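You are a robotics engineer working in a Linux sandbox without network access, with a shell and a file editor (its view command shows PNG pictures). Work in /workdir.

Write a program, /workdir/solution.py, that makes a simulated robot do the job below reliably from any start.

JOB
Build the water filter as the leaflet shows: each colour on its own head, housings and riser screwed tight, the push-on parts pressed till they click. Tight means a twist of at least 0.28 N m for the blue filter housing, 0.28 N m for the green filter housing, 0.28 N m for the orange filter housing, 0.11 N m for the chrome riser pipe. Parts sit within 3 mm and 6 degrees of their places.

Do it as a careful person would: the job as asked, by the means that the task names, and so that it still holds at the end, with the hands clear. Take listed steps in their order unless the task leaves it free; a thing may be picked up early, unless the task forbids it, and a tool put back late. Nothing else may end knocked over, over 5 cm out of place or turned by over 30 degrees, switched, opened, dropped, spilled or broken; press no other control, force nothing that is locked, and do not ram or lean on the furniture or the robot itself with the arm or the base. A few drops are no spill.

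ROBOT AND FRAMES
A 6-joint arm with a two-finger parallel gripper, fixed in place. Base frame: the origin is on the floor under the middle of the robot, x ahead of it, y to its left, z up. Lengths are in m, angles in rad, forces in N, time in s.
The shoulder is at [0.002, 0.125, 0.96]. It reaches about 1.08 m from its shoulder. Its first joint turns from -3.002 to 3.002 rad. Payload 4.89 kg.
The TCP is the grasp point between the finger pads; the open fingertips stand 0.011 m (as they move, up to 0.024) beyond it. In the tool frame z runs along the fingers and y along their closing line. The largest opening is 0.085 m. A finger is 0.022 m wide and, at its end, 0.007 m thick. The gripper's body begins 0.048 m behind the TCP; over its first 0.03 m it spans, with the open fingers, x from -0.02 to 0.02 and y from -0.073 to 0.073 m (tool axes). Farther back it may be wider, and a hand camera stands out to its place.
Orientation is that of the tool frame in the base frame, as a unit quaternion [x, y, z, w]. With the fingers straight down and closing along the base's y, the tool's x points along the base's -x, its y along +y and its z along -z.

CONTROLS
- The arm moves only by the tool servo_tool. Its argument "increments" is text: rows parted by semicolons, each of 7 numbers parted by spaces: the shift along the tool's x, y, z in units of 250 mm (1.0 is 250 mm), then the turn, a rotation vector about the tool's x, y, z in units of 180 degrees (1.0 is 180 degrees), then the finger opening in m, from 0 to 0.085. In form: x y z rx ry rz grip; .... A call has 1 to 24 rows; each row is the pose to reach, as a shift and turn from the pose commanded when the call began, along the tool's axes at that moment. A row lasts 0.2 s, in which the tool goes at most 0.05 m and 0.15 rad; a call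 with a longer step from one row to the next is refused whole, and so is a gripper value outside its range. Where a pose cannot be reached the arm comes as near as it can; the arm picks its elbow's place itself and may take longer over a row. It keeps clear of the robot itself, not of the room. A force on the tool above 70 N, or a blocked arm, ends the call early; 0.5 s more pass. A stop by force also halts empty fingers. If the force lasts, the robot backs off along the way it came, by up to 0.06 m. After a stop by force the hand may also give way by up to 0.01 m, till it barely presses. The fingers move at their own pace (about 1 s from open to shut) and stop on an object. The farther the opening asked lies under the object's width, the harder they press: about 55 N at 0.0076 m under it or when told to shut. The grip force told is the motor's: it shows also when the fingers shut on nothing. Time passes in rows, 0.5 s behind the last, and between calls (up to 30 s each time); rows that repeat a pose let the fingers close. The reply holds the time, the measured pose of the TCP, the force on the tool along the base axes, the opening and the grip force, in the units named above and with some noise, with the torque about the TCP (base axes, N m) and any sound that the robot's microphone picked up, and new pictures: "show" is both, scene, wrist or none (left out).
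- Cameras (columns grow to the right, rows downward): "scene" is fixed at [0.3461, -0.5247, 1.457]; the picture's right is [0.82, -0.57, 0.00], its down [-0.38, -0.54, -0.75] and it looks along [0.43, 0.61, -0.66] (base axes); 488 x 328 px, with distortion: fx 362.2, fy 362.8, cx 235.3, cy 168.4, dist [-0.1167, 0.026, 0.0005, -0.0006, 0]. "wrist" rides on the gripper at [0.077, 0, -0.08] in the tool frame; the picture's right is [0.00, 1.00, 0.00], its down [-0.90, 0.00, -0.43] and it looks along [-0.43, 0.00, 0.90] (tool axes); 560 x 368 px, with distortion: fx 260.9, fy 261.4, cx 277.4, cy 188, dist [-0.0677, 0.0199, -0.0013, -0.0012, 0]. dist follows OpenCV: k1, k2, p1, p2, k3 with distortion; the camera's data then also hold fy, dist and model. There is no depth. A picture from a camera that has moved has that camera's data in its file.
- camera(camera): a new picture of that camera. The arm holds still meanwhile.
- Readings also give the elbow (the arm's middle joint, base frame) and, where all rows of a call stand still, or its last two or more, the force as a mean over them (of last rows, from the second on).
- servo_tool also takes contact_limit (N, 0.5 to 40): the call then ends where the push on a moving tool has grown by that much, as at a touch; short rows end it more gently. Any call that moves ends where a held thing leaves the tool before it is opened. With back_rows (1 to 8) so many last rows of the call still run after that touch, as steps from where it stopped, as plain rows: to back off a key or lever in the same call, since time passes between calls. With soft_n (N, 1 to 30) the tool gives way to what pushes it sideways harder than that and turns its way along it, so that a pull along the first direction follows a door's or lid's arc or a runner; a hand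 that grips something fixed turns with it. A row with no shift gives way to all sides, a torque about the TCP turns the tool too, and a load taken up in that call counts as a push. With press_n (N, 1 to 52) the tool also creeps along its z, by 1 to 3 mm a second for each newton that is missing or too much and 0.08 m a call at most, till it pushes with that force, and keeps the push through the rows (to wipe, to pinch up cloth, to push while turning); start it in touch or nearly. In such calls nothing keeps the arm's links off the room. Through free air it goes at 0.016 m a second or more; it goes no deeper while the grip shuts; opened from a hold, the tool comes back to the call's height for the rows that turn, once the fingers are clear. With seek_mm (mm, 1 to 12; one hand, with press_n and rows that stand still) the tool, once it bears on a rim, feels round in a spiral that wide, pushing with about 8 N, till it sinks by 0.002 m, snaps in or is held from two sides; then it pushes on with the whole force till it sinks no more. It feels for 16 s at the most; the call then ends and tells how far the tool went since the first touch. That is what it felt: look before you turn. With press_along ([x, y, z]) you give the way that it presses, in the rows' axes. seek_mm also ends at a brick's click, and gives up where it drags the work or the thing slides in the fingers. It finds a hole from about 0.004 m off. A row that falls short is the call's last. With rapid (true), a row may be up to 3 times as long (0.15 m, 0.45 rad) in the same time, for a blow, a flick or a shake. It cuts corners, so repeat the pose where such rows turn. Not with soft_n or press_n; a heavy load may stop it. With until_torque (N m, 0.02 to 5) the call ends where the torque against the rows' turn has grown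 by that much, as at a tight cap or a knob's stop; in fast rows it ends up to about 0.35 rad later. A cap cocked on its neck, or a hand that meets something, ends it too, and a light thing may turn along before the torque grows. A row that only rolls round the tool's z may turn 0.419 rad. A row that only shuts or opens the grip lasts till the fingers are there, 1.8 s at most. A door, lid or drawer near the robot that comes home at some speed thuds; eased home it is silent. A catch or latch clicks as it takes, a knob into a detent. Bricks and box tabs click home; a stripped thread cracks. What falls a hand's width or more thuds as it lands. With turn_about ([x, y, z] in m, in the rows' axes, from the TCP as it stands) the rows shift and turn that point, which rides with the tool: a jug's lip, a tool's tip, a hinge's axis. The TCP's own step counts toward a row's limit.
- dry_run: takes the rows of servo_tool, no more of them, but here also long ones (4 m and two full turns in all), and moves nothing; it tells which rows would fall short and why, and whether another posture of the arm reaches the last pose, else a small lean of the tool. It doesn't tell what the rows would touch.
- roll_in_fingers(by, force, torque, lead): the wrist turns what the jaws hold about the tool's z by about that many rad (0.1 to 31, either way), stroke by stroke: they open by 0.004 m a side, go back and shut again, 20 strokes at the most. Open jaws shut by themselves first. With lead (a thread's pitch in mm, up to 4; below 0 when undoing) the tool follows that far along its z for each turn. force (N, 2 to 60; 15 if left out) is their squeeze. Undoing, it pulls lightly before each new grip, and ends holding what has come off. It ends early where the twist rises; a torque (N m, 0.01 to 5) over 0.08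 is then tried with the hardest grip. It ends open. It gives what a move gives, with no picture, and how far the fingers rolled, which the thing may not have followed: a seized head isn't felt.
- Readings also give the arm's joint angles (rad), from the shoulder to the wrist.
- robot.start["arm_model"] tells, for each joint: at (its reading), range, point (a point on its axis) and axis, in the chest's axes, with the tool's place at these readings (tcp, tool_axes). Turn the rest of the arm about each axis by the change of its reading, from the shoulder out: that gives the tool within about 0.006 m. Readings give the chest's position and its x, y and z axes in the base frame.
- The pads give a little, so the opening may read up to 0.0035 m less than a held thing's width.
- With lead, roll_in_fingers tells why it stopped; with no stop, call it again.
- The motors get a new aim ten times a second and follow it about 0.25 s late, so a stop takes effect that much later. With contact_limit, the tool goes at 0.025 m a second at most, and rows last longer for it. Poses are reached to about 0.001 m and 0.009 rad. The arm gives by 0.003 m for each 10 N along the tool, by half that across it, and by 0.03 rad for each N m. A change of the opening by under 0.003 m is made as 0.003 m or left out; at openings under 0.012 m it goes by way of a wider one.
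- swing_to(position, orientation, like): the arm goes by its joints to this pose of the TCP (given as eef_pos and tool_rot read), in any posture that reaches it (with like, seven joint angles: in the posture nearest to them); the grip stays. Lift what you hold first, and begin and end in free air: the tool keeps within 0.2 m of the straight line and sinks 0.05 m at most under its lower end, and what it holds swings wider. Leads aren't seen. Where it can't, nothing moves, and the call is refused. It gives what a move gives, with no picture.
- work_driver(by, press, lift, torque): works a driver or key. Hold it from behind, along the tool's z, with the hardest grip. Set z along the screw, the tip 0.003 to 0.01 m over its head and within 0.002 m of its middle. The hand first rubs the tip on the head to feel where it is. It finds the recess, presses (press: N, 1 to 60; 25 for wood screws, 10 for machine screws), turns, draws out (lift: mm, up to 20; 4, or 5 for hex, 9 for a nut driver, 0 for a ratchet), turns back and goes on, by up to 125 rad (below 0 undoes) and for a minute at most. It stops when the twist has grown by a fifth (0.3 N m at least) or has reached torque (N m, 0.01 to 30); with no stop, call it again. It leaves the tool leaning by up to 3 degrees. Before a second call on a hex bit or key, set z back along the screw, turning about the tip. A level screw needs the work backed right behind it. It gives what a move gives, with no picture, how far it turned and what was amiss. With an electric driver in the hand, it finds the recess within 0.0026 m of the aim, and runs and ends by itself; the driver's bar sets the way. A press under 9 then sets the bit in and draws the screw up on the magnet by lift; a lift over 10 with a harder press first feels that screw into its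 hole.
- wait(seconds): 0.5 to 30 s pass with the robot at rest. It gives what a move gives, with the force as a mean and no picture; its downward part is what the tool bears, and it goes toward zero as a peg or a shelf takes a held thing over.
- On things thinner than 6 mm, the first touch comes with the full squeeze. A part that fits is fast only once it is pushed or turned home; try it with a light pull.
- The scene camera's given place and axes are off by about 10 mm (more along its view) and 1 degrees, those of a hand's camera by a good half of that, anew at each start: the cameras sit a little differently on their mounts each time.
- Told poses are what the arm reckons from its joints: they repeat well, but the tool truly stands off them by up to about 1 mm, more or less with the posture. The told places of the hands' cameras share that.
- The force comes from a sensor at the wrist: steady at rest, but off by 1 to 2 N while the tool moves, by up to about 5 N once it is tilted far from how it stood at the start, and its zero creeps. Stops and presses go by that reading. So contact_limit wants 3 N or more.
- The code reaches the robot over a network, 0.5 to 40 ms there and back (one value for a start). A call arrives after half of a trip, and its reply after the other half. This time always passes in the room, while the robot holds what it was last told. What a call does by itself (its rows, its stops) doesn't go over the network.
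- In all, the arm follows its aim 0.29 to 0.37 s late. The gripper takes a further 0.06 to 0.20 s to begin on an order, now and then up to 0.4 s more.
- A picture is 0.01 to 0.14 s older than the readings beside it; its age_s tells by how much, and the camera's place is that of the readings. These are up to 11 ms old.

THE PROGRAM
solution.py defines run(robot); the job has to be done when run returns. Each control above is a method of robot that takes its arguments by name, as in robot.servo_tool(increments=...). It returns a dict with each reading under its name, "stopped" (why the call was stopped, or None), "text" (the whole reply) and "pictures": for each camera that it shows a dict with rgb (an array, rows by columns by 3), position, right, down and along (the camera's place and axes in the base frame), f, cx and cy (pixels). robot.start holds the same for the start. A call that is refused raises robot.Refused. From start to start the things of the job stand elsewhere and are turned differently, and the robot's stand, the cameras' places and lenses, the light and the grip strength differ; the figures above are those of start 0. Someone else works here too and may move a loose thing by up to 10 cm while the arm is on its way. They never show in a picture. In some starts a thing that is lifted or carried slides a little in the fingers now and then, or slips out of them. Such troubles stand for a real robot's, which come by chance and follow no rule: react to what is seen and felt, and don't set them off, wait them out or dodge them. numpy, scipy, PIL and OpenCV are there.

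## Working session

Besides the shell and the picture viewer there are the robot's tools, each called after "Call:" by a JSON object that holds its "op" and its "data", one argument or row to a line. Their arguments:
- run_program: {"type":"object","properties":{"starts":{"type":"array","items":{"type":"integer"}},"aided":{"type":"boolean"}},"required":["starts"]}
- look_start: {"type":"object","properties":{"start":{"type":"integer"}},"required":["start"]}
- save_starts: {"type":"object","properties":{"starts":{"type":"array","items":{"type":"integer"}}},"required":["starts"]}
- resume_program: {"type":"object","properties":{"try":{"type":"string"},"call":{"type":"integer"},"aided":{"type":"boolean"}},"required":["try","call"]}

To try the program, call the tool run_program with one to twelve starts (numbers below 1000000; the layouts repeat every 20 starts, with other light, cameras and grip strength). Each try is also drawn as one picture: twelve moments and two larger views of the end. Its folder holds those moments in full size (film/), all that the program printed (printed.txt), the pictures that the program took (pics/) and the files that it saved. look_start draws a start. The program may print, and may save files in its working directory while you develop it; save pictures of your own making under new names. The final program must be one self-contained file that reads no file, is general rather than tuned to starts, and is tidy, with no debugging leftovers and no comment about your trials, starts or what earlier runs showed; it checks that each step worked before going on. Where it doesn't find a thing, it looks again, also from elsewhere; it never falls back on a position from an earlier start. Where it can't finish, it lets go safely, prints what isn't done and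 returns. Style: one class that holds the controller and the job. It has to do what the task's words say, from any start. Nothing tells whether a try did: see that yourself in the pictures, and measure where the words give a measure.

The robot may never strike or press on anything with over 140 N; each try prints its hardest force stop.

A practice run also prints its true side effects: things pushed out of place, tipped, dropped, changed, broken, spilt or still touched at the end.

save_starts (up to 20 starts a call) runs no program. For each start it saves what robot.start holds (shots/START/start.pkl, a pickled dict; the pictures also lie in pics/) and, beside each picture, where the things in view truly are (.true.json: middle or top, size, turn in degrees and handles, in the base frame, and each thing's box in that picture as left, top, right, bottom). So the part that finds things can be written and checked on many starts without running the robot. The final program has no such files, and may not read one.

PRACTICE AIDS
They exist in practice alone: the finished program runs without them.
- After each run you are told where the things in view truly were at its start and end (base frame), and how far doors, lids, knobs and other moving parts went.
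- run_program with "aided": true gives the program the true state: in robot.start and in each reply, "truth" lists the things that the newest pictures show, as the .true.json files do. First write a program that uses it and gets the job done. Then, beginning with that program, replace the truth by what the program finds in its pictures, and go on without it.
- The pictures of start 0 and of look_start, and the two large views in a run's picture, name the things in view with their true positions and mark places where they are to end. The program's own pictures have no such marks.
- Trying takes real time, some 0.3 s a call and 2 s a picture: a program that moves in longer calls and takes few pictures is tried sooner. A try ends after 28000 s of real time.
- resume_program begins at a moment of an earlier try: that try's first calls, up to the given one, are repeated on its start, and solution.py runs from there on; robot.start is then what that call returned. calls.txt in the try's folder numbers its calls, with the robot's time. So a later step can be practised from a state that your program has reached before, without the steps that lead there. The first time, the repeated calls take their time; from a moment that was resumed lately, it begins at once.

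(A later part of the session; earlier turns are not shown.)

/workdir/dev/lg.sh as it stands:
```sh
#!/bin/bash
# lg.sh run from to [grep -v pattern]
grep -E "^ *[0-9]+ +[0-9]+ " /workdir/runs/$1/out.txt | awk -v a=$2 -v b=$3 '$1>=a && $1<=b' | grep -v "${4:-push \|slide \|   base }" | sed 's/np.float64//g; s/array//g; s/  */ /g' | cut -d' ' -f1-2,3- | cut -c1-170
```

```bash
cd /workdir; cat src/f_plan.py src/b_parts.py
```

```text
    # ------------------------------------------------------------------------------- planning
    def crowding(self, world, T, way, rise, on_floor, limit):
        """A cost for how tight it is to come to and leave the tool's pose T; inf if it passes the limit."""
        shut, wide, back = hand_balls(round(way.width, 4)), hand_balls(way.opening), T @ pose(-way.standoff * Z)
        least = max(5 - np.sqrt(2 * max(limit, 0)), 0.6) * MM
        room = np.inf
        for P, balls in ((T, wide), (T, shut), *((T @ pose(-s * way.standoff * Z), wide) for s in (0.3, 0.65, 1)),
                         (shifted(back, 0.04 * Z), wide), (shifted(T, 0.02 * Z), shut)):
            floor, other = self.gaps(world, moved(P, balls))
            room = min(room, other, np.inf if on_floor else floor + MM)
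            if floor < 0.1 * MM or room < least:
                return np.inf
        for P in (shifted(T, rise * Z), back, T):
            arm = self.arm_balls(P)
            room = -np.inf if arm is None else min(room, min(self.gaps(world, arm)) - 0.01)
            if room < least:
                return np.inf
        return max(5 - room / MM, 0) ** 2 / 2

    @staticmethod
    def spares(name, way):
        """Whether the hand touches the part nowhere but with its pads."""
        sweep = [moved(way.tool, hand_balls(round(way.width + 4 * MM, 4)))]
        sweep += [moved(way.tool @ pose(-back * Z), hand_balls(way.opening)) for back in (0, 0.012, 0.025)]
        balls = np.vstack(sweep)
        return name == "ring" or (solid_distance(KINDS[name].bulk, balls[:, :3]) - balls[:, 3]).min() > 0.8 * MM

    def best_placing(self, world, name, way, goals, on_floor, limit):
        """The cost and the tool's pose of the best way to bring a grasped part to one of the goals."""
        turns = [0.0] if name in ARMED else np.arange(12) * np.pi / 6 - azimuth(way.tool[:3, 1])
        tools = [goal @ pose(R=rot(turn * Z)) @ way.tool for goal in goals for turn in turns]
        facing = [0.5 * (1 + T[:3, 0] @ self.base[:3, 1]) for T in tools]
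        rise, best = 0.04 + (0 if on_floor else KINDS[name].entry), (np.inf, None)
        for k in np.argsort(facing):
            if facing[k] < limit and tools[k][2, 2] < -0.25:
                cost = facing[k] + self.crowding(world, tools[k], way, rise, on_floor, limit - facing[k])
                if cost < limit:
                    limit, best = cost, (cost, tools[k])
        return best

    def plan(self, part, start, ways, goals=None, on_floor=False, limit=30.0):
        """The cheapest of these grasps that serves both at the start and at one of the goals, or None."""
        world, placings, best, patience = self.surroundings(part), {}, None, 400
        for way in sorted(ways, key=lambda w: w.cost):
            if way.cost >= limit or patience < 0:
                break
            if way.cost + placings.get(way.family, (0,))[0] >= limit:
                continue
            patience -= best is not None
            cost = way.cost + self.crowding(world, start @ way.tool, way, 0.03, True, limit - way.cost)
            if cost >= limit or not self.spares(part.name, way):
                continue
            if way.family not in placings:
                placings[way.family] = (0.0, start @ way.tool) if goals is None else self.best_placing(
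                    world, part.name, way, goals, on_floor, limit - way.cost)
            more, tool = placings[way.family]
            if cost + more < limit:
                limit = cost + more
                best = SimpleNamespace(**vars(way), total=limit, goal=tool @ inv(way.tool), on_floor=on_floor)
        return best

    def grasps(self, part, T):
        floor = self.floor_under(middle_of(part.name, T))
        ways = list(wall_grasps(T, floor) if part.name == "ring" else body_grasps(part.name, T, floor))
        if part.name in ("knob", "elbow", "cap") and tilt(T) > 1.3:
            ways += end_grasps(part.name, T)
        for way in ways:
            way.cost += 4 * sum(norm(T @ way.tool - missed) < 0.2 for missed in part.missed)
        return ways

    def free_spot(self, part):
        """The roomiest place to lay a part down: in a tray, or before the base."""
        spots = [apply(self.base, [x, -0.115, -BASE_HEIGHT]) for x in (-0.08, 0, 0.08)]
        spots += [apply(T, [x, y, TRAY_FLOOR]) for T in self.trays.values()
                  for x in np.linspace(-0.06, 0.06, 7) for y in np.linspace(-0.04, 0.04, 5)]
        world, spots = self.surroundings(part), np.array(spots)
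        above = spots + 5 * MM * Z
        room = np.minimum(solid_distance(world.solids, above),
                          box_distance(np.vstack([world.walls, world.floors[1:2]]), above))
        return spots[np.argmax(np.minimum(room, 0.07) - 0.03 * norm(spots - part.pose[:3, 3], axis=1))]

    def plan_move(self, part):
        """The best next move for a loose part: to its seat, onto its foot, or to where it is easier to take."""
        name, ways = part.name, self.grasps(part, part.pose)
        seat = shifted(self.base @ part.seat, KINDS[name].entry * Z * (name == "ring"))
        upright = part.pose[2, 2] > 0.9
        best = self.plan(part, part.pose, righting(ways), [seat]) if upright or name not in STOOD_UP_FIRST else None
        if name == "ring" or (best and best.total < 7 + 4 * part.moves):
            return best
        spot, limit = self.free_spot(part) + 0.5 * MM * Z, best.total - 2 if best else 30.0
        towards = [pose(spot, rot((azimuth(-spot) + turn) * Z)) for turn in (0, 0.8, -0.8, 1.6, -1.6, 2.4, -2.4, 3.1)]
        if name not in ("spout", "riser") and not (upright and norm(spot - part.pose[:3, 3]) < 0.02):
            standing = self.plan(part, part.pose, righting(ways), towards if name in ARMED else towards[:1], True, limit)
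            best, limit = (standing, standing.total - 4) if standing else (best, limit)
        if upright or limit < 3 + 5 * part.moves:
            return best
        rest = max((stance for stance, _ in stances(name)[1:]), key=lambda s: s[2, :3] @ part.pose[2, :3])
        for laid in (T @ rest for T in towards[:5]):
            if self.plan(part, laid, righting(self.grasps(part, laid)), [seat] if name == "spout" else None, limit=6.5):
                best = self.plan(part, part.pose, ways, [laid], True, limit) or best
                if best and best.on_floor:
                    break
        return best

def colour_map(view, name):
    """How much each pixel looks like a named surface, from 0 to 1."""
    if name not in view.maps:
        if name in HUES:
            match, saturation = hue_match(view.image / view.white, name)
            view.maps[name] = match * np.clip((saturation - HUES[name][2]) / 0.2, 0, 1)
        else:
            window = int(0.04 * view.focal[0] / max(view.camera[2, 3] - view.table, 0.15)) * 2 + 1
            around = np.log(cv2.medianBlur(np.uint8(view.image), window) + np.float32(12))
            change = np.log(view.image + 12) - around
            light = change.mean(2)
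            contrast = cv2.morphologyEx(light, cv2.MORPH_GRADIENT, np.ones((5, 5)))
            grey = np.clip((change[..., 2] - change[..., 0] - 0.04) / 0.12, 0, 1)
            view.maps.update(black=np.clip((-light - 0.3) / 0.35, 0, 1), grey=grey,
                             chrome=np.minimum(np.clip((contrast - 0.25) / 0.6, 0, 0.75) + 0.6 * grey, 1),
                             rim=np.clip((contrast - 0.06) / 0.12, 0, 1))
    return view.maps[name]


def skin_points(solids, spacing):
    """Points all over the solids' flanks and ends."""
    points = []
    for solid in solids:
        span, radius = solid[3:6] - solid[:3], solid[6:8].max()
        spokes = circle(max(6, int(2 * np.pi * radius / spacing)))[:, :2] @ np.array(across(unit(span)))
        for t in np.linspace(0, 1, int(norm(span) / spacing) + 2):
            r = solid[6] + (solid[7] - solid[6]) * t
            for ring in np.arange(r, 0, -spacing) if t in (0, 1) else (r,):
                points.append(solid[:3] + span * t + spokes * ring)
    return np.vstack(points)


def paint_out(view, clouds):
    """A copy of the view in which these convex clouds of points count as not seen."""
    clear = view.clear.copy()
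    for cloud in clouds:
        hull = cv2.convexHull(np.int32(project(view, cloud)))
        cv2.fillConvexPoly(clear, hull, 0)
        cv2.polylines(clear, [hull], True, 0, 4)
    return SimpleNamespace(**{**vars(view), "clear": clear})


CELL = 2 * MM


def stencil(layers, margin):
    """What a thing looks like from above: for each group of solids its height and a weight mask.

    The mask is positive on the solids and negative in a band round them.
    """
    clouds = [skin_points(solids, MM) for solids in layers]
    half = int(max(norm(c[:, :2], axis=1).max() for c in clouds) / CELL) + 6
    masks = np.zeros((len(clouds), 2 * half + 1, 2 * half + 1), bool)
    for mask, cloud in zip(masks, clouds):
        mask[tuple(np.round(cloud[:, 1::-1] / CELL).astype(int).T + half)] = True
    away = np.array([ndimage.distance_transform_edt(~mask) for mask in masks])
    result = []
    for i, cloud in enumerate(clouds):
        band = (away.argmin(0) == i) & (away[i] > margin) & (away[i] <= margin + 2)
        top = cloud[:, 2].max()
        height = top - min(0.3 * np.ptp(cloud[:, 2]), 5 * MM)
        result.append((height, np.float32(masks[i] / masks[i].sum() - band / max(band.sum(), 1)) / len(clouds)))
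    return result


# ---------------------------------------------------------------------------------------- parts
BASE_HEIGHT = 32 * MM
BASE_HALF = np.array([155, 60]) * MM
HEAD_X = {"blue": -92, "green": -9, "orange": 74}
HEAD_Y, DOT_Y, HEAD_TOP = 16, -26, 15
DOTS = np.vstack([lathe([(0, 0.2, 7, 7)], (x, DOT_Y, 0)) for x in HEAD_X.values()])
BASE_PEGS = np.vstack([lathe([(0, HEAD_TOP, 23, 23), (HEAD_TOP, 27, 6, 6)], (x, HEAD_Y, 0)) for x in HEAD_X.values()]
                      + [lathe([(0, height, r, r)], at) for at, r, height in
                         (((-133, -34, 0), 5, 10.5), ((33, -41, 0), 4.5, 12), ((132, -4, 0), 6, 13))])
RING_RADIUS, CORD = 25.15 * MM, 2 * MM
TRAY_FLOOR, TRAY_RIM, POST_TOP = 6 * MM, 14 * MM, 23 * MM
POSTS = np.vstack([lathe([(6, 23, 22.8, 22.8)], (x, -81, 0)) for x in (-76, 0, 76)])
TRAY_PEGS = np.vstack([lathe([(6, 16, 4.5, 4.5)], (x, 79, 0)) for x in (-70, 0, 75)])
TRAY_HALVES = {"fittings": np.array([120, 125]) * MM, "housings": np.array([120, 110]) * MM}
SPOUT_BEND = [(0, 0, 36), (0, 0, 54), (0, -3.7, 63), (0, -12, 66.5), (0, -44, 66.5), (0, -52, 63), (0, -55, 55),
              (0, -55, 42)]
ELBOW = np.vstack([lathe([(0, 28.5, 9.5, 9.5), (28.5, 30, 9.5, 8.5)]),
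                   lathe([(0, 20, 6.4, 6.4), (20, 25, 4, 4)], (0, 0, 22.5), -Y)])
SPOUT_BODY = lathe([(0, 34, 12.5, 12.5), (34, 36, 12.5, 10.5)])


RING_CORD = circle(24)[np.arange(-1, 24)] * RING_RADIUS / MM + 2 * Z


def kind(edges, patches, radius, length, holds=(), entry=0, bulk=None):
    """A kind of part: the solids whose edges show, those that show its colour, and those it fills.

    entry is how far above its seat it first meets what it goes over.
    """
    return SimpleNamespace(edges=edges, patches=patches, bulk=edges if bulk is None else bulk,
                           radius=radius * MM, length=length * MM, holds=holds, entry=entry * MM)


def hold(width, span, heights, cost=0.0, offset=0.0):
    """A place to grip: its width, its stretch of the axis and heights to aim at, in mm.

    With an offset its middle lies that far along y, and the fingers have to close that way.
    """
    return SimpleNamespace(width=width * MM, span=np.array(span) * MM, heights=np.array(heights) * MM,
                           cost=cost, offset=offset * MM)


KINDS = {
    "knob": kind(lathe([(0, 21, 11.8, 11.8), (21, 22, 11.8, 10.8)]), [lathe([(0, 22, 11.5, 11.5)])], 12, 22,
                 [hold(23.6, (1, 21), (13, 18))], 12),
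    "elbow": kind(ELBOW, [ELBOW], 9.5, 30,
                  [hold(19, (1, 28), (20, 9, 4)), hold(34.5, (19.5, 25.5), (22.5,), 1.0, -7.75)], 10.5),
    "ring": kind(None, [tube(RING_CORD, 1.5)], 27.2, 4, entry=22, bulk=tube(RING_CORD, 2)),
    "cartridge": kind(lathe([(0, 14, 17.5, 17.5), (14, 68, 17, 17), (68, 76.5, 17.5, 17.5), (76.5, 78, 17.5, 16)]),
                      [lathe([(0, 14, 17, 17)]), lathe([(68, 78, 17, 17)])], 17.5, 78,
                      [hold(35, (1, 77), (66, 45))], 12),
    "riser": kind(lathe([(0, 19, 12.8, 12.8), (19, 22, 12.8, 8), (22, 118, 8, 8), (118, 130, 4.4, 4.4)]),
                  [lathe([(0, 22, 12.8, 12.8)]), lathe([(85, 122, 8, 8)])], 13, 130,
                  [hold(16, (25, 117), (105, 65))], 13),
    "housing": kind(lathe([(0, 22, 27.3, 27.3), (92, 102, 26.8, 26.8), (102, 105, 26.8, 24), (105, 113, 4.5, 4.5)]),
                    [lathe([(0, 22, 27, 27)]), lathe([(92, 105, 26.5, 26.5)])], 27.3, 105,
                    [hold(53.6, (92, 102), (97,)), hold(53, (25, 90), (55,), 3.0)], 90,
                    lathe([(0, 105, 27.3, 27.3), (105, 113, 4.5, 4.5)])),
    "cap": kind(lathe([(0, 14, 9, 9), (14, 15, 9, 8)]), [lathe([(0, 15, 8.5, 8.5)])], 9, 15,
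                [hold(18, (1, 14), (8, 13))], 8),
    "spout": kind(np.vstack([SPOUT_BODY, tube(SPOUT_BEND, 3.5)]),
                  [lathe([(0, 36, 10, 10)]), tube(SPOUT_BEND[1:], 3.5)], 12.5, 36,
                  [hold(25, (1, 34), (24, 12)), hold(10, (38, 54), (46,), 5.0)], 12,
                  np.vstack([SPOUT_BODY, tube(SPOUT_BEND, 5)])),
}
ARMED = ("elbow", "spout")
SOCKETED = ("knob", "cartridge", "cap")  # their ends are told apart by the hole in the lower one
# The least score at which a part counts as seen.
SURE = {"knob": 0.22, "elbow": 0.16, "ring": 0.45, "cartridge": 0.18, "riser": 0.15, "housing": 0.2, "cap": 0.2,
        "spout": 0.18}
STOOD_UP_FIRST = ("housing", "cartridge")
TALL = ("housing", "cartridge", "riser")
# Screwed parts: the fingers' squeeze (N), the twist to reach (N m), the lead (mm), and how far
# below the part's top the fingertips grip.
THREADS = {"riser": (15, 0.16, 1.5, 38 * MM), "housing": (25, 0.4, 3.0, 13 * MM)}
# The leaflet's steps in their order: part, colour and seat on the base (mm).
STEPS = [("knob", "black", (33, -41, 0)), ("elbow", "grey", (-133, -34, 0)),
         *(("ring", "black", (x, HEAD_Y, 0)) for x in HEAD_X.values()),
         *(("cartridge", colour, (x, HEAD_Y, HEAD_TOP)) for colour, x in HEAD_X.items()),
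         ("riser", "chrome", (132, -4, 0)),
         *(("housing", colour, (x, HEAD_Y, 3.5)) for colour, x in HEAD_X.items()),
         *(("cap", "red", (x, HEAD_Y, 108.5)) for x in HEAD_X.values()),
         ("spout", "chrome", (132, -4, 118))]
PLAINEST_FIRST = ("housing", "cartridge", "cap", "ring", "knob", "riser", "spout", "elbow")


def stances(name):
    """The ways a part rests on a level floor at the origin, and the turns about the vertical to try."""
    shape, turns = KINDS[name], np.arange(36) * np.pi / 18
    found = [(np.eye(4), turns if name in ARMED else [0.0])]
    if name != "ring":
        for roll in {"elbow": (0.16, np.pi - 0.16), "spout": (0.07, np.pi - 0.07)}.get(name, (0.0,)):
            R = rot(np.pi / 2 * Y) @ rot((np.pi + roll) * Z)
            found.append((pose([-shape.length / 2, 0, shape.radius], R), turns))
    return found


def middle_of(name, T):
    return apply(T, KINDS[name].length / 2 * Z)


def end_for_end(name, T):
    return T @ pose(KINDS[name].length * Z, rot(np.pi * X))


def grasp(cost, tool, width, margin, standoff, family):
    """A way to grip: the tool's pose in the part's frame. A family differs only by a turn of the part."""
    return SimpleNamespace(cost=cost, tool=tool, width=width, opening=round(width + margin, 4),
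                           standoff=standoff, family=family)


def body_grasps(name, T, floor):
    """Ways to grip a part with the pads on two sides of its axis, the fingertips clear of the floor."""
    up, upright = T[2, :3], T[2, 2] > 0.9
    level = azimuth(up) + np.pi / 2 if tilt(T) > 0.3 else 0.0 if name in ARMED else azimuth(T[1, :3])
    for place, turn, pitch in itertools.product(KINDS[name].holds, level + np.arange(24) * np.pi / 12,
                                                range(-165, 181, 15)):
        closing = heading(turn)
        R = rot(np.radians(pitch) * closing) @ np.c_[np.cross(Z, closing), closing, -Z]
        lean = np.degrees(np.arccos(np.clip(-R[:, 2] @ up, -1, 1)))
        if abs(closing @ up) > 0.55 or lean > 63 or (place.offset and abs(closing[1]) < 0.97):
            continue
        posture = 0.08 * lean if upright else 0.04 * abs(abs(pitch) - 45) + 0.1 * max(lean - 45, 0)
        posture += place.cost + 6 * abs(closing @ up) + 0.4 * (1 + T[0, :3] @ R[:, 0])
        posture += 12 * max(R[2] @ TO_CAMERA - 0.85, 0)
        tip, centre = fingertip(place.width), closing * closing[1] * place.offset
        ends = np.array([(x, y * (place.width / 2 + 0.012), tip) for x in (-0.011, 0.011) for y in (-1, 1)])
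        line = np.outer(np.arange(place.span[0] + MM / 2, place.span[1], MM), Z)
        for height, x in itertools.product(place.heights, (0, -5.5 * MM, 5.5 * MM)):
            touching = pose(centre + height * Z - R @ [x, 0, tip], R)
            deepest = (apply(T @ touching, ends)[:, 2].min() - floor - 1.8 * MM) / np.cos(np.radians(lean))
            across_pad, _, along_pad = ((line - touching[:3, 3]) @ R).T
            standoff = 0.035 + (max(KINDS[name].length - height, 0) if upright else 0)
            for bite in {round(min(b * MM, deepest), 4) for b in (17, 10, 6, 4, 2.5)}:
                contact = np.sum((abs(across_pad) < 10 * MM) & (abs(tip + bite - along_pad - 0.016) < 0.015))
                if contact < 5 or bite < 1.5 * MM:
                    continue
                cost = posture + 0.35 * max(min(len(line), 14) - contact, 0) + 60 * abs(x)
                cost += 0.1 * max(7 - bite / MM, 0) ** 2 + 30 * abs(place.heights[0] - height)
                for margin, dearer in ((12 * MM, 0), (7 * MM, 2.5)):
                    yield grasp(cost + dearer, shifted(touching, bite * R[:, 2]), place.width, margin, standoff,
                                (place.width, pitch, height, x, bite, margin, turn if name in ARMED else 0))


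def end_grasps(name, T):
    """Ways to grip a small lying part by its two ends, for which the upper half of them is enough."""
    length, down = KINDS[name].length, unit(-T[2, :3] * [1, 1, 0])
    for side, lean, bite in itertools.product((-1, 1), (0, -0.3, 0.3), np.array([5, 2, 0, -1.5, -3]) * MM):
        R = rot(lean * Z) @ np.c_[np.cross(side * Z, down), side * Z, down]
        cost = 1 + 3 * abs(lean) + 0.04 * (5 - bite / MM) ** 2 + 0.4 * (1 + T[0, :3] @ R[:, 0])
        for margin, dearer in ((12 * MM, 0), (7 * MM, 2.5)):
            yield grasp(cost + dearer, pose(length / 2 * Z + (bite - fingertip(length)) * R[:, 2], R), length, margin,
                        0.035, (length, side, lean, bite, margin))


def wall_grasps(T, floor):
    """Ways to pinch a ring by its cord, at its highest point if it leans."""
    up = T[2, :3]
    for turn, side, lean in itertools.product(azimuth(up) + np.arange(12) * np.pi / 6, (-1, 1), (0, 0.17)):
        point = apply(T, (RING_RADIUS - 1.25 * MM) * heading(turn) + CORD * Z)
        outward = unit(T[:3, :3] @ heading(turn) * [1, 1, 0])
        R = hanging(azimuth(side * outward) - np.pi / 2, lean * np.cross(outward, Z))
        depth = min(3.5 * MM, point[2] - floor - 0.3 * MM)
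        drop = RING_RADIUS * (norm(up[:2]) - heading(turn) @ up)
        if drop < 1.2 * MM and (tilt(T) > 0.25 or not lean):
            cost = 3 * abs(tilt(T) / 2 - lean) + 0.4 * (1 + R[0, 0])
            yield grasp(cost, inv(T) @ pose(point + (depth - fingertip(0.005)) * R[:, 2], R),
                        5.5 * MM, 9.5 * MM, 0.03, (turn, side, lean))


def righting(ways):
    """Those grasps that come from above once the part is upright."""
    return [way for way in ways if way.tool[2, 2] < -0.25]
```

```bash
cd /workdir; cat src/e_find.py; cat dev/t12.py
```

```text
    # ------------------------------------------------------------------------- finding the parts
    def search(self, views, colour, layers, turns, floor, area, margin=1.0, count=3):
        """Slides and turns a thing's look from above over the bench; returns the best (score, pose).

        The views are laid over each other at the height of each layer, where only what truly is
        at that height agrees with itself. area is (middle, half width, half depth) along the base.
        """
        frame = pose([*area[0][:2], floor], self.base[:3, :3])
        xs, ys = (np.arange(-half, half, CELL, dtype=np.float32) for half in area[1:])
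        cells = np.stack([*np.meshgrid(xs, ys), np.zeros((len(ys), len(xs)))], -1)
        scores = np.zeros((len(turns), len(ys), len(xs)), np.float32)
        for height, mask in stencil(layers, margin):
            coarse = apply(frame, cv2.resize(cells, None, fx=0.25, fy=0.25) + height * Z)
            total, weight = 0.0, 0.2
            for view in views:
                pixels = cv2.resize(np.float32(project(view, coarse)), scores.shape[:0:-1])
                seen = cv2.remap(view.clear, pixels, None, cv2.INTER_LINEAR)
                total = total + seen * cv2.remap(colour_map(view, colour), pixels, None, cv2.INTER_LINEAR)
                weight = weight + seen
            middle = (len(mask) // 2,) * 2
            for score, turn in zip(scores, turns):
                turned = cv2.warpAffine(mask, cv2.getRotationMatrix2D(middle, -np.degrees(turn), 1), mask.shape)
                score += cv2.filter2D(total / weight, -1, turned, borderType=cv2.BORDER_CONSTANT)
        found = []
        for _ in range(count):
            k, j, i = np.unravel_index(scores.argmax(), scores.shape)
            found.append((float(scores[k, j, i]), frame @ pose(cells[j, i], rot(turns[k] * Z))))
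            alike = abs(wrap(np.array(turns) - turns[k])) < 0.7
            scores[alike, max(j - 6, 0):j + 7, max(i - 6, 0):i + 7] = -1
        return found

    def settle(self, views, name, T, spread, reaches=(5, 3, 2, 1.5), blockers=()):
        """Fits a part's pose to the views; spread is along and about the part's own axes."""
        middle = pose(KINDS[name].length / 2 * Z)
        x, found = fit(views, lambda y: (T @ middle @ nudge(y) @ inv(middle), self.correction), np.zeros(6),
                       spread, reaches, blockers, KINDS[name].edges)
        return T @ middle @ nudge(x) @ inv(middle), found

    @staticmethod
    def likeness(views, name, colour, T, blockers=()):
        """How much of the part's visible skin has its colour."""
        points = apply(T, skin_points(np.vstack(KINDS[name].patches), 3 * MM))
        own, values = placed(T, KINDS[name].bulk if name != "ring" else KINDS[name].patches[0]), []
        for view in views:
            seen = in_sight(view, points, blockers) & ~hidden(own, points, view.camera[:3, 3], skin=1.2 * MM)
            values += list(sample(colour_map(view, colour), project(view, points[seen])))
        return float(np.sum(values) / max(len(values), 10))

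    @staticmethod
    def best_views(views, point, count):
        """The views that show a point from nearest."""
        shown = [v for v in views if in_sight(v, point + 0.012 * circle(4)).all()]
        return sorted(shown, key=lambda v: norm(v.camera[:3, 3] - point))[:count]

    @staticmethod
    def resting_spread(name, T):
        """How far off a guess at a resting part may be, along and about the part's own axes."""
        if name == "ring":
            return [4 * MM] * 3 + [0.15, 0.15, 1e-4]
        if tilt(T) < 0.8:
            return [4 * MM, 4 * MM, 3 * MM, 0.004, 0.004, 0.15 if name in ARMED else 1e-4]
        return [4 * MM] * 3 + ([0.1, 0.05, 0.1] if name in ARMED else [0.03, 0.03, 1e-4])

    def rate(self, views, part, T, blockers=(), spread=None, reaches=(5, 3, 2, 1.5)):
        """Fits a guess at a part's pose to the views; returns how well it shows there, and the pose."""
        near = self.best_views(views, middle_of(part.name, T), 4)
        spread = self.resting_spread(part.name, T) if spread is None else spread
        T, edges = self.settle(near, part.name, T, spread, reaches, blockers)
        return edges * self.likeness(near, part.name, part.colour, T, blockers), T

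    def polish(self, views, part, score, T, blockers=()):
        """Improves on a fit by starting again from poses that it is easily mistaken for."""
        name, skin = part.name, skin_points(KINDS[part.name].bulk, 4 * MM)
        for mirrored in (True, False):
            tries = [T]
            if tilt(T) > 0.8 and mirrored and name not in SOCKETED:
                tries.append(end_for_end(name, T))
            if name in ARMED:
                rolls = (0, np.pi - 0.25, np.pi, np.pi + 0.25) if mirrored else (0, -0.15, 0.15)
                tries = [P @ pose(R=rot(roll * Z)) for P in tries for roll in rolls]
            floor = self.floor_under(middle_of(name, T))
            for P in tries:
                sunk = floor + (0 if mirrored else 2 * MM) - apply(P, skin)[:, 2].min()
                score, T = max((score, T), self.rate(views, part, shifted(P, sunk * Z), blockers), key=lambda r: r[0])
        return score, T

    def guesses(self, views, part, floors, area, count):
        """Poses at which the views seem to show the part, each with the strength of its match."""
        for floor, (stance, turns) in itertools.product(floors, stances(part.name)):
            layers = [placed(stance, patch) for patch in KINDS[part.name].patches]
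            if stance[2, 2] > 0.5 and part.name in ("cartridge", "housing"):
                layers = layers[-1:]
            margin = 2.0 if part.colour == "chrome" else 1.0
            for score, T in self.search(views, part.colour, layers, turns, floor, area, margin, count):
                if score > 0.12:
                    yield score, T @ stance

    @staticmethod
    def bulk(part):
        return placed(part.pose, KINDS[part.name].bulk)

    def without(self, views, parts):
        """The views with these parts painted out."""
        clouds = [skin_points(solid[None], 5 * MM) for p in parts if p.pose is not None for solid in self.bulk(p)]
        return [paint_out(view, clouds) for view in views]

    def is_free(self, part, T):
        """Whether the part could be at T without running through another."""
        core = apply(T, KINDS[part.name].patches[0][:, :6].reshape(-1, 2, 3).mean(1))
        least = CORD if part.name == "ring" else KINDS[part.name].radius / 2
        others = self.blockers(part, *(p for p in self.parts if p.done and norm((p.seat - part.seat)[:2]) < MM))
        return not len(others) or solid_distance(others, core).min() > least

    def locate(self, views, wanted, area, on_base=False):
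        """Sets the poses of those wanted parts that show in the area."""
        if on_base:
            covered = [skin_points(solid[None], 5 * MM) for solid in placed(self.base, np.vstack([BASE_PEGS, DOTS]))]
        else:
            covered = [apply(self.base, list(itertools.product(*np.outer(BASE_HALF, (-1, 1)), (-BASE_HEIGHT, 0.012))))]
        views = self.without([paint_out(view, covered) for view in views], self.parts)
        wanted = sorted(wanted, key=lambda p: PLAINEST_FIRST.index(p.name))
        for (name, _), group in itertools.groupby(wanted, lambda p: (p.name, p.colour)):
            group = list(group)
            floors = [self.base[2, 3] if on_base else self.table + 4 * MM]
            if name == "ring":
                floors.append(floors[0] + 13 * MM)
            found = [(match, *self.rate(views, group[0], T))
                     for match, T in self.guesses(views, group[0], floors, area, len(group) + 3)]
            found.sort(key=lambda f: -f[1] * np.sqrt(f[0]))
            for part in group:
                free = [(score, T) for _, score, T in found if self.is_free(part, T)][:1 + (name in ARMED)]
                score, T = max((self.polish(views, part, *f) for f in free), key=lambda f: f[0], default=(0, None))
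                dev("  found", name, part.colour, "%.2f" % score, off(self, part, T))  # DEV
                if score > 0.6 * SURE[name]:
                    part.pose = T
                    views = self.without(views, [part])

    def find_trays(self, views, area):
        """The two trays, by their rims; the fittings' tray also by its three posts."""
        self.trays = {}
        for name, half in TRAY_HALVES.items():
            corners = (half / MM - 1.5) * np.array([(1, 1), (-1, 1), (-1, -1), (1, -1), (1, 1)])
            layers = [tube(np.c_[corners, np.full(5, 11.0)], 1.5)]
            if name == "fittings":
                layers.append(np.vstack([tube(circle(24)[np.arange(-1, 24)] * 24 + post[3:6] / MM - 3 * Z, 1.5)
                                         for post in POSTS]))
            turns = np.radians(np.arange(0, 360 if name == "fittings" else 180, 2))
            hits = self.search(views, "rim", layers, turns, self.table, area, margin=3.0, count=8)
            hits = [(s, T) for s, T in hits if all(norm(T[:2, 3] - o[:2, 3]) > 0.15
                                                   for n, o in self.trays.items() if n != name)]
            dev('tray', name, [round(s, 2) for s, T in hits[:2]])  # DEV
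            if hits and hits[0][0] > 0.2:
                self.trays[name] = hits[0][1]
        if "fittings" in self.trays:
            T = self.trays["fittings"]
            tops = POSTS.copy()
            tops[:, 2] = tops[:, 5] - 0.2 * MM
            x, found = fit(self.best_views(views, apply(T, POSTS[1, 3:6]), 4),
                           lambda y: (T @ pose([y[0], y[1], 0], rot(y[2] * Z)), self.correction),
                           np.zeros(3), (3 * MM, 3 * MM, 0.02), (3, 2, 1.5), solids=tops)
            self.trays["fittings"] = T @ pose([x[0], x[1], 0], rot(x[2] * Z))

    def survey(self, variant=0):
        """Looks over the whole bench for the trays and the loose parts; each variant from other places."""
        loose = [p for p in self.parts if not p.done]
        for part in loose:
            part.pose = None
        self.set_grip(0.085)
        self.check_base([self.view_from(apply(self.base, DOTS[1, :3]), 0.3, azimuth(self.base[:3, 1]))])
        yaw = azimuth(self.base[:3, 1]) + (0, 0.5, -0.5)[variant % 3]
        xs, rows = np.linspace(-0.38, 0.38, 6), (-0.11, 0.05) if variant == 0 else (-0.2, -0.06, 0.08)
        spots = [apply(self.base, [x, y, -BASE_HEIGHT]) for k, y in enumerate(rows) for x in xs[::(-1) ** k]]
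        views = [self.view_from(spot, 0.33, yaw) for spot in spots]
        area = (self.base[:3, 3], 0.56, 0.27 if variant == 0 else 0.34)
        self.find_trays(views, area)
        for T in self.trays.values():
            for y in (-0.03, 0.07):
                views += self.views_round(T[:3, 3] + y * self.base[:3, 1], 0.28, (-1.0, 0, 1.0) if y > 0 else (0,))
        self.locate(views, loose, area)
        missing = [p for p in loose if p.pose is None]
        if missing:
            views += self.views_round(self.base[:3, 3], 0.28)
            self.locate(views, missing, (self.base[:3, 3], 0.17, 0.08), on_base=True)

    def rate_on_seat(self, views, part):
        """Scores and poses for a part that is on or over its seat."""
        name = part.name
        self.check_base(views)
        blockers = np.vstack([self.blockers(part), placed(self.base, BASE_PEGS[:6] if name == "ring" else DOTS)])
        heights = (0, 5, 10, 15) if name == "ring" else (0, 6)
        tries = [part.pose] + [shifted(self.base @ part.seat, height * MM * Z) for height in heights]
        spread = None if name == "ring" else [2 * MM, 2 * MM, 3 * MM, 0.02, 0.02, 0.1 if name in ARMED else 1e-4]
        return [self.rate(views, part, T, blockers, spread) for T in tries]

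    def rate_loose(self, views, part, within):
        """Scores and poses for a part that rests within this distance of where it was."""
        middle, blockers = middle_of(part.name, part.pose), self.blockers(part)
        others = self.without(views, [p for p in self.parts if p is not part])
        found = self.guesses(others, part, [self.floor_under(middle)], (middle, within, within), 3)
        rated = [self.rate(views, part, T, blockers) for T in [part.pose] + [T for _, T in found]]
        rated = sorted((r for r in rated if self.is_free(part, r[1])), key=lambda r: -r[0])
        return [self.polish(views, part, *r, blockers) for r in rated[:2]]

    def recognise(self, views, part):
        """The part's best pose in close views of where it was, and its score as a share of a sure one."""
        beside, _, askew, _ = self.misplacement(part)
        rated = [(0.0, None)]
        if beside < 8 * MM and askew < 0.5:
            rated += [(1.3 * score, T) for score, T in self.rate_on_seat(views, part)]
        for within, enough in ((0.05, 1.0), (0.14, 1.6)):
            if max(score for score, _ in rated) < enough * SURE[part.name]:
                rated += self.rate_loose(views, part, within)
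        score, T = max(rated, key=lambda r: r[0])
        dev("  seen", part.name, np.round(sorted([r[0] for r in rated])[::-1][:5], 2), off(self, part, T))  # DEV
        return T, score / SURE[part.name]

    def hole_signs(self, views, part):
        """For each end that shows, whether it speaks for the part's pose (above zero) or for its reverse."""
        shape, signs = KINDS[part.name], []
        face = shape.radius * np.vstack([0.72 * circle(16), 0.28 * circle(12)])
        for view, (height, outward) in itertools.product(views, ((0, -1), (shape.length, 1))):
            points = apply(part.pose, face + height * Z)
            facing = outward * part.pose[:3, 2] @ unit(view.camera[:3, 3] - points[0])
            if facing > 0.4 and in_sight(view, points, self.blockers(part)).all():
                light = np.log(sample(view.image, project(view, points)).max(1) + 8)
                signs.append(-outward * min(np.mean(abs(light[16:] - np.median(light[:16]))) - 0.15, 0.15))
        return signs

    def right_way_round(self, views, part):
        """Looks for the hole in a part's lower end, and turns its pose end for end if that is the other one."""
        axis, middle = part.pose[:3, 2], middle_of(part.name, part.pose)
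        away = unit(axis * [1, 1, 0]) * np.sign(axis[:2] @ middle[:2])
        signs = self.hole_signs(views, part) if tilt(part.pose) < 0.8 else []
        for side in (away, -away):
            if tilt(part.pose) > 0.8 and not signs:
                end = middle - KINDS[part.name].length / 2 * side
                signs = self.hole_signs([self.view_from(end, 0.17, azimuth(side), 0.45 * np.cross(side, Z))], part)
        dev("  hole", np.round(signs, 2))  # DEV
        if sum(signs) < 0:
            part.pose = self.rate(views, part, end_for_end(part.name, part.pose), self.blockers(part))[1]

    def close_look(self, part, least):
        """Views that show the part surely in their middle, following it if it has moved; else None."""
        self.grip = 0.085
        for _ in range(3):
            before = middle_of(part.name, part.pose)
            views = self.views_round(before, 0.17 + KINDS[part.name].length / 2)
            T, sureness = self.recognise(views, part)
            if sureness < least / 2:
                break
            part.pose = T
            if norm(middle_of(part.name, T) - before) < 0.025:
                return views if sureness >= least else None
        return None

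    def inspect(self, part):
        """Finds a part from close by, and looks over the whole bench when it isn't where it was."""
        for variant, least in enumerate((1.0, 1.0, 0.8, 0.6)):
            if variant:
                self.survey(variant - 1)
                if part.pose is None:
                    part.pose = self.base @ part.seat
            views = None if part.pose is None else self.close_look(part, least)
            if views:
                if part.name in SOCKETED and not part.fast:
                    self.right_way_round(views, part)
                self.refresh_neighbours(views, part)
                return views
        raise LookupError(f"the {part.colour} {part.name} is nowhere to be seen")

    def refresh_neighbours(self, views, part):
        skin = skin_points(self.bulk(part), 8 * MM)
        for other in self.parts:
            if other is not part and other.pose is not None and not other.done:
                if solid_distance(self.bulk(other), skin).min() < 0.03:
                    score, T = self.rate(views, other, other.pose, self.blockers(other))
                    if score > 0.8 * SURE[other.name]:
                        other.pose = T
"""t12.py run:call:partindex[:x,y,z] ... recognise on logged views, drawn"""
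import sys,re,time; sys.path.insert(0,'/workdir/dev')
from crop import *
S.dev=print; out=[]
for a in sys.argv[1:]:
    a=a.split(':'); b,V=views(a[0],int(a[1]),3); p=b.parts[int(a[2])]
    if len(a)>3:
        q=np.array(a[3].split(','),float)/1e3; p.pose=S.shifted(p.pose,q-S.middle_of(p.name,p.pose))
    t=time.time(); T,su=b.recognise(V,p); m=S.middle_of(p.name,T); print(a,'sure %.2f'%su,m*1e3,'axis',T[:3,2],'%.0fs'%(time.time()-t))
    for v in V:
        pts=S.apply(T,S.outline(S.KINDS[p.name].edges,S.apply(S.inv(T),v.camera[:3,3]),.003)[0])
        out.append(crop(v,m,.08 if p.name in S.TALL else .055,250,pts))
cv2.imwrite('/workdir/v/p.png',grid(out,6))
```

```bash
cd /workdir; for s in 2 5 8 9 10 13 14 15 16 17 18 19; do echo == $s; dev/lg.sh 028_start$s 0 2000 | grep -A3 "in hand.*at \[.* 79[0-9]\] tilt" | grep "seen elbow" | head -2; done; ls runs/028_start5/pics | tail -40 | head -30
```

```text
== 2
 309 730 seen elbow [0.25 0.25 0.24 0.24 0.23] at [754 256 776] tilt 0 ERR [ 66. -127.3 -1.6] true tilt 0 yaw -90.0
 315 756 seen elbow [0.17 0.16 0.16 0.16 0. ] at [741 333 771] tilt 88 ERR [ 53.5 -50.2 -6.9] true tilt 0 yaw -90.0
== 5
 201 536 seen elbow [0.35 0.28 0.25 0.25 0.25] at [883 48 774] tilt 107 ERR [ 74. -131.5 -4.4] true tilt 0 yaw -88.0
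 207 560 seen elbow [0.18 0.17 0.16 0.14 0. ] at [898 -47 768] tilt 90 ERR [ 88.9 -226.6 -10.3] true tilt 0 yaw -88.0
== 8
 197 494 seen elbow [0.25 0.24 0.23 0.23 0.2 ] at [731 59 777] tilt 86 ERR [ 70.3 -124.7 -1.5] true tilt 0 yaw -90.0
 203 522 seen elbow [0.2 0.19 0.17 0.16 0. ] at [736 -54 769] tilt 89 ERR [ 74.5 -238.1 -9.1] true tilt 0 yaw -90.0
== 9
 204 541 seen elbow [0.37 0.37 0.37 0. ] at [787 391 778] tilt 0 ERR [ 0.6 -0. -0.1] true tilt 0 yaw -90.0
== 10
 162 410 seen elbow [0.29 0.29 0.29 0. ] at [695 214 777] tilt 1 ERR [-1.1 -1.3 -1.3] true tilt 0 yaw -78.0
== 13
 192 490 seen elbow [0.28 0.25 0.25 0.25 0.19] at [746 146 779] tilt 84 ERR [ 64.4 -125.5 1.1] true tilt 0 yaw -101.0
 198 516 seen elbow [0.21 0.18 0.15 0.14 0. ] at [756 138 776] tilt 77 ERR [ 73.9 -133.2 -2.2] true tilt 0 yaw -101.0
== 14
 193 513 seen elbow [0.25 0.2 0.2 0.19 0.18] at [728 202 774] tilt 91 ERR [ 76.5 -120.2 -3.7] true tilt 0 yaw -88.0
 199 539 seen elbow [0.19 0.17 0.12 0.11 0. ] at [737 88 768] tilt 89 ERR [ 85.9 -234.1 -9.6] true tilt 0 yaw -88.0
== 15
 161 430 seen elbow [0.28 0.26 0.24 0.24 0.23] at [846 53 774] tilt 89 ERR [ 80.6 -119. -3.5] true tilt 0 yaw -88.0
 167 448 seen elbow [0.23 0.21 0.14 0.14 0. ] at [854 37 776] tilt 78 ERR [ 89. -134.6 -2.2] true tilt 0 yaw -88.0
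== 16
 192 487 seen elbow [0.25 0.25 0.25 0.21 0.2 ] at [756 239 778] tilt 0 ERR [ 1.8 -1.1 0. ] true tilt 0 yaw -104.0
 255 602 seen elbow [0.25 0.25 0.25 0.21 0.2 ] at [755 239 779] tilt 0 ERR [ 1.6 -1.1 0.8] true tilt 0 yaw -102.0
== 17
 190 514 seen elbow [0.2 0.2 0.18 0.16 0.11] at [800 171 775] tilt 89 ERR [ 72.4 -126.2 -2.6] true tilt 0 yaw -89.0
 196 536 seen elbow [0.2 0.19 0.14 0.13 0. ] at [803 36 771] tilt 92 ERR [ 75.4 -260.8 -6.8] true tilt 0 yaw -89.0
== 18
 227 611 seen elbow [0.21 0.19 0.19 0.18 0.17] at [778 100 779] tilt 85 ERR [ 45.8 -136.3 0.7] true tilt 0 yaw -108.0
 233 633 seen elbow [0.17 0.16 0.15 0.14 0. ] at [787 80 767] tilt 84 ERR [ 54.7 -155.9 -11.4] true tilt 0 yaw -108.0
== 19
 218 513 seen elbow [0.32 0.32 0.31 0. ] at [642 179 779] tilt 0 ERR [1.7 0.5 1. ] true tilt 0 yaw -83.0
323_wrist.json
323_wrist.png
325_wrist.json
325_wrist.png
330_wrist.json
330_wrist.png
332_wrist.json
332_wrist.png
334_wrist.json
334_wrist.png
339_wrist.json
339_wrist.png
341_wrist.json
341_wrist.png
343_wrist.json
343_wrist.png
348_wrist.json
348_wrist.png
350_wrist.json
350_wrist.png
352_wrist.json
352_wrist.png
357_wrist.json
357_wrist.png
359_wrist.json
359_wrist.png
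361_wrist.json
361_wrist.png
366_wrist.json
366_wrist.png
```

```bash
cd /workdir; cat dev/crop.py; cat dev/hook.py; python dev/t12.py 028_start5:201:1 028_start8:197:1 028_start17:190:1 028_start16:192:1 2>&1 | tail -20
```

```text
"""crop.py run:call:x,y,z[:half] ... -> v/p.png   crops round a world point (mm) in the pictures of the `n` calls before"""
import sys; sys.path.insert(0,'/workdir/dev')
from rp import *
import types
S=module(); S.dev=lambda *a:None
cache={}
def load(run):
    if run not in cache:
        cache.clear(); d=glob.glob(f'/workdir/runs/{run}')[0]
        cache[run]=pickle.load(open(d+'/log.pkl','rb')),d
    return cache[run]
def builder(run,call):
    L,d=load(run); fs=sorted(glob.glob(d+'/state*.pkl'),key=lambda f:int(f.split('_')[-1][:-4])); f=[f for f in fs if int(f.split('_')[-1][:-4])<=call]; f=f[-1] if f else fs[0]
    b=S.FilterBuilder.__new__(S.FilterBuilder); vars(b).update(pickle.load(open(f,'rb'))); return b
def views(run,call,n=3,b=None):
    L,d=load(run); b=b or builder(run,call); V=[]; c=call
    while len(V)<n:
        if L[c][2].get('pictures'):
            k=c
            while 'eef_pos' not in L[k][2]: k-=1
            b.reply=L[k][2]; v=b.make_view(fat(L[c][2])); v.call=c; v.rgb=fat(L[c][2])['pictures']['wrist']['rgb']; V.append(v)
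        c-=1
    return b,V[::-1]
def crop(v,p,half,size=200,draw=None):
    c=S.project(v,p); r=half*v.focal[0]/((p-v.camera[:3,3])@v.camera[:3,2]); k=size/(2*r)
    M=np.array([[-k,0,size/2+k*c[0]],[0,-k,size/2+k*c[1]]]); im=cv2.warpAffine(v.rgb,M,(size,size),flags=cv2.INTER_CUBIC)[:,:,::-1]
    im=np.ascontiguousarray(np.uint8(255*(im/255)**.7))
    if draw is not None:
        for q in S.project(v,draw): cv2.circle(im,tuple(np.int32(M@[*q,1])),1,(0,255,255),-1)
    cv2.putText(im,str(v.call),(3,14),0,.45,(0,0,255),1); return im
if __name__=='__main__':
    out=[]
    for a in sys.argv[1:]:
        a=a.split(':'); b,V=views(a[0],int(a[1]),int(a[4]) if len(a)>4 else 3); p=np.array(list(map(float,a[2].split(','))))/1e3
        out+=[crop(v,p,float(a[3])/1e3 if len(a)>3 else .05,250) for v in V]
    cv2.imwrite('/workdir/v/p.png',grid(out,6))


# ---- dev hook
import pickle as _pk, traceback as _tb, time as _time, os as _os
np.set_printoptions(suppress=True, linewidth=200, precision=4)
_S = SimpleNamespace(p=None, t0=_time.time(), truth={})
_NAMES={('cartridge','blue'):'sediment',('cartridge','green'):'carbon',('cartridge','orange'):'mineral',('housing','blue'):'blue f',('housing','green'):'green f',('housing','orange'):'orange f',('cap','red'):'cap',('ring','black'):'sealing',('knob','black'):'knob',('elbow','grey'):'elbow',('riser','chrome'):'riser',('spout','chrome'):'spout'}
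_MID={'cartridge':(0,0,.039),'housing':(0,0,.0565),'cap':(0,0,.0075),'ring':(0,0,.002),'knob':(0,0,.011),'elbow':(0,-.0075,.015),'riser':(0,0,.065),'spout':(0,-.0235,.036)}
def dev(*a):
    with open('out.txt', 'a') as f: print('%4d %4.0f' % (len(_S.p.log) - 1, _time.time() - _S.t0), *a, file=f)
def off(b, part, T):
    """our pose against the truth (aided runs)"""
    if T is None: return ''
    m = apply(T, _MID[part.name]); here = 'at %s tilt %.0f' % ((1000 * m).round().astype(int), np.degrees(np.arccos(np.clip(T[2, 2], -1, 1))))
    c = [t for r in [e[2] for e in _S.p.log if e[2].get('truth')][-22:][::-1] for t in r['truth'] if _NAMES[part.name, part.colour] in t['name']]
    if not c: return here
    last = [t for t in [e[2] for e in _S.p.log if e[2].get('truth')][-1]['truth'] if _NAMES[part.name, part.colour] in t['name']]
    t = min(last if last and part.name not in ('cap', 'ring') else c, key=lambda t: norm(m - t['centre']))
    return here + ' ERR %s true tilt %s yaw %s' % ((1000 * (m - t['centre'])).round(1), t['tilt'], t['yaw'])
def mark(b, part):
    k = [p is part for p in b.parts].index(True); dev('=====', k, part.colour, part.name)
    _pk.dump({k: v for k, v in vars(b).items() if k not in ('robot', 'reply')}, open('state%d_%d.pkl' % (k, len(_S.p.log) - 1), 'wb'))
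class _Proxy:
    def __init__(s, robot):
        s.r = robot; s.start = robot.start; s.Refused = robot.Refused; s.log = [('start', {}, s.slim(robot.start))]
    def slim(s, r):
        r = dict(r)
        if r.get('pictures'):
            r['pictures'] = {k: {**v, 'rgb': cv2.imencode('.png', v['rgb'])[1]} for k, v in r['pictures'].items()}
        return r
    def __getattr__(s, name):
        def call(**kw):
            r = getattr(s.r, name)(**kw); s.log.append((name, kw, s.slim(r)))
            if 'heard' in r['text']: dev('   ', [l for l in r['text'].split('\n') if 'heard' in l])
            return r
        return call
def run(robot):
    p = _S.p = _Proxy(robot)
    try:
        if RESUME:
            b = FilterBuilder.__new__(FilterBuilder); vars(b).update(_pk.load(open(RESUME, 'rb'))); b.robot = p
            b.reply = p.wait(seconds=0.5)
        else:
            b = FilterBuilder(p)
        b.build()
    except Exception:
        dev(_tb.format_exc()); print(_tb.format_exc()[-600:])
    finally:
        dev('end'); _pk.dump(p.log, open('log.pkl', 'wb'))
  seen elbow [0. 0. 0.] 
Traceback (most recent call last):
  File "/workdir/dev/t12.py", line 9, in <module>
    t=time.time(); T,su=b.recognise(V,p); m=S.middle_of(p.name,T); print(a,'sure %.2f'%su,m*1e3,'axis',T[:3,2],'%.0fs'%(time.time()-t))
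                                            ~~~~~~~~~~~^^^^^^^^^^
  File "/workdir/dev/_all.py", line 524, in middle_of
    return apply(T, KINDS[name].length / 2 * Z)
  File "/workdir/dev/_all.py", line 48, in apply
    return np.asarray(points) @ T[:3, :3].T + T[:3, 3]
                                ~^^^^^^^^
TypeError: 'NoneType' object is not subscriptable
```

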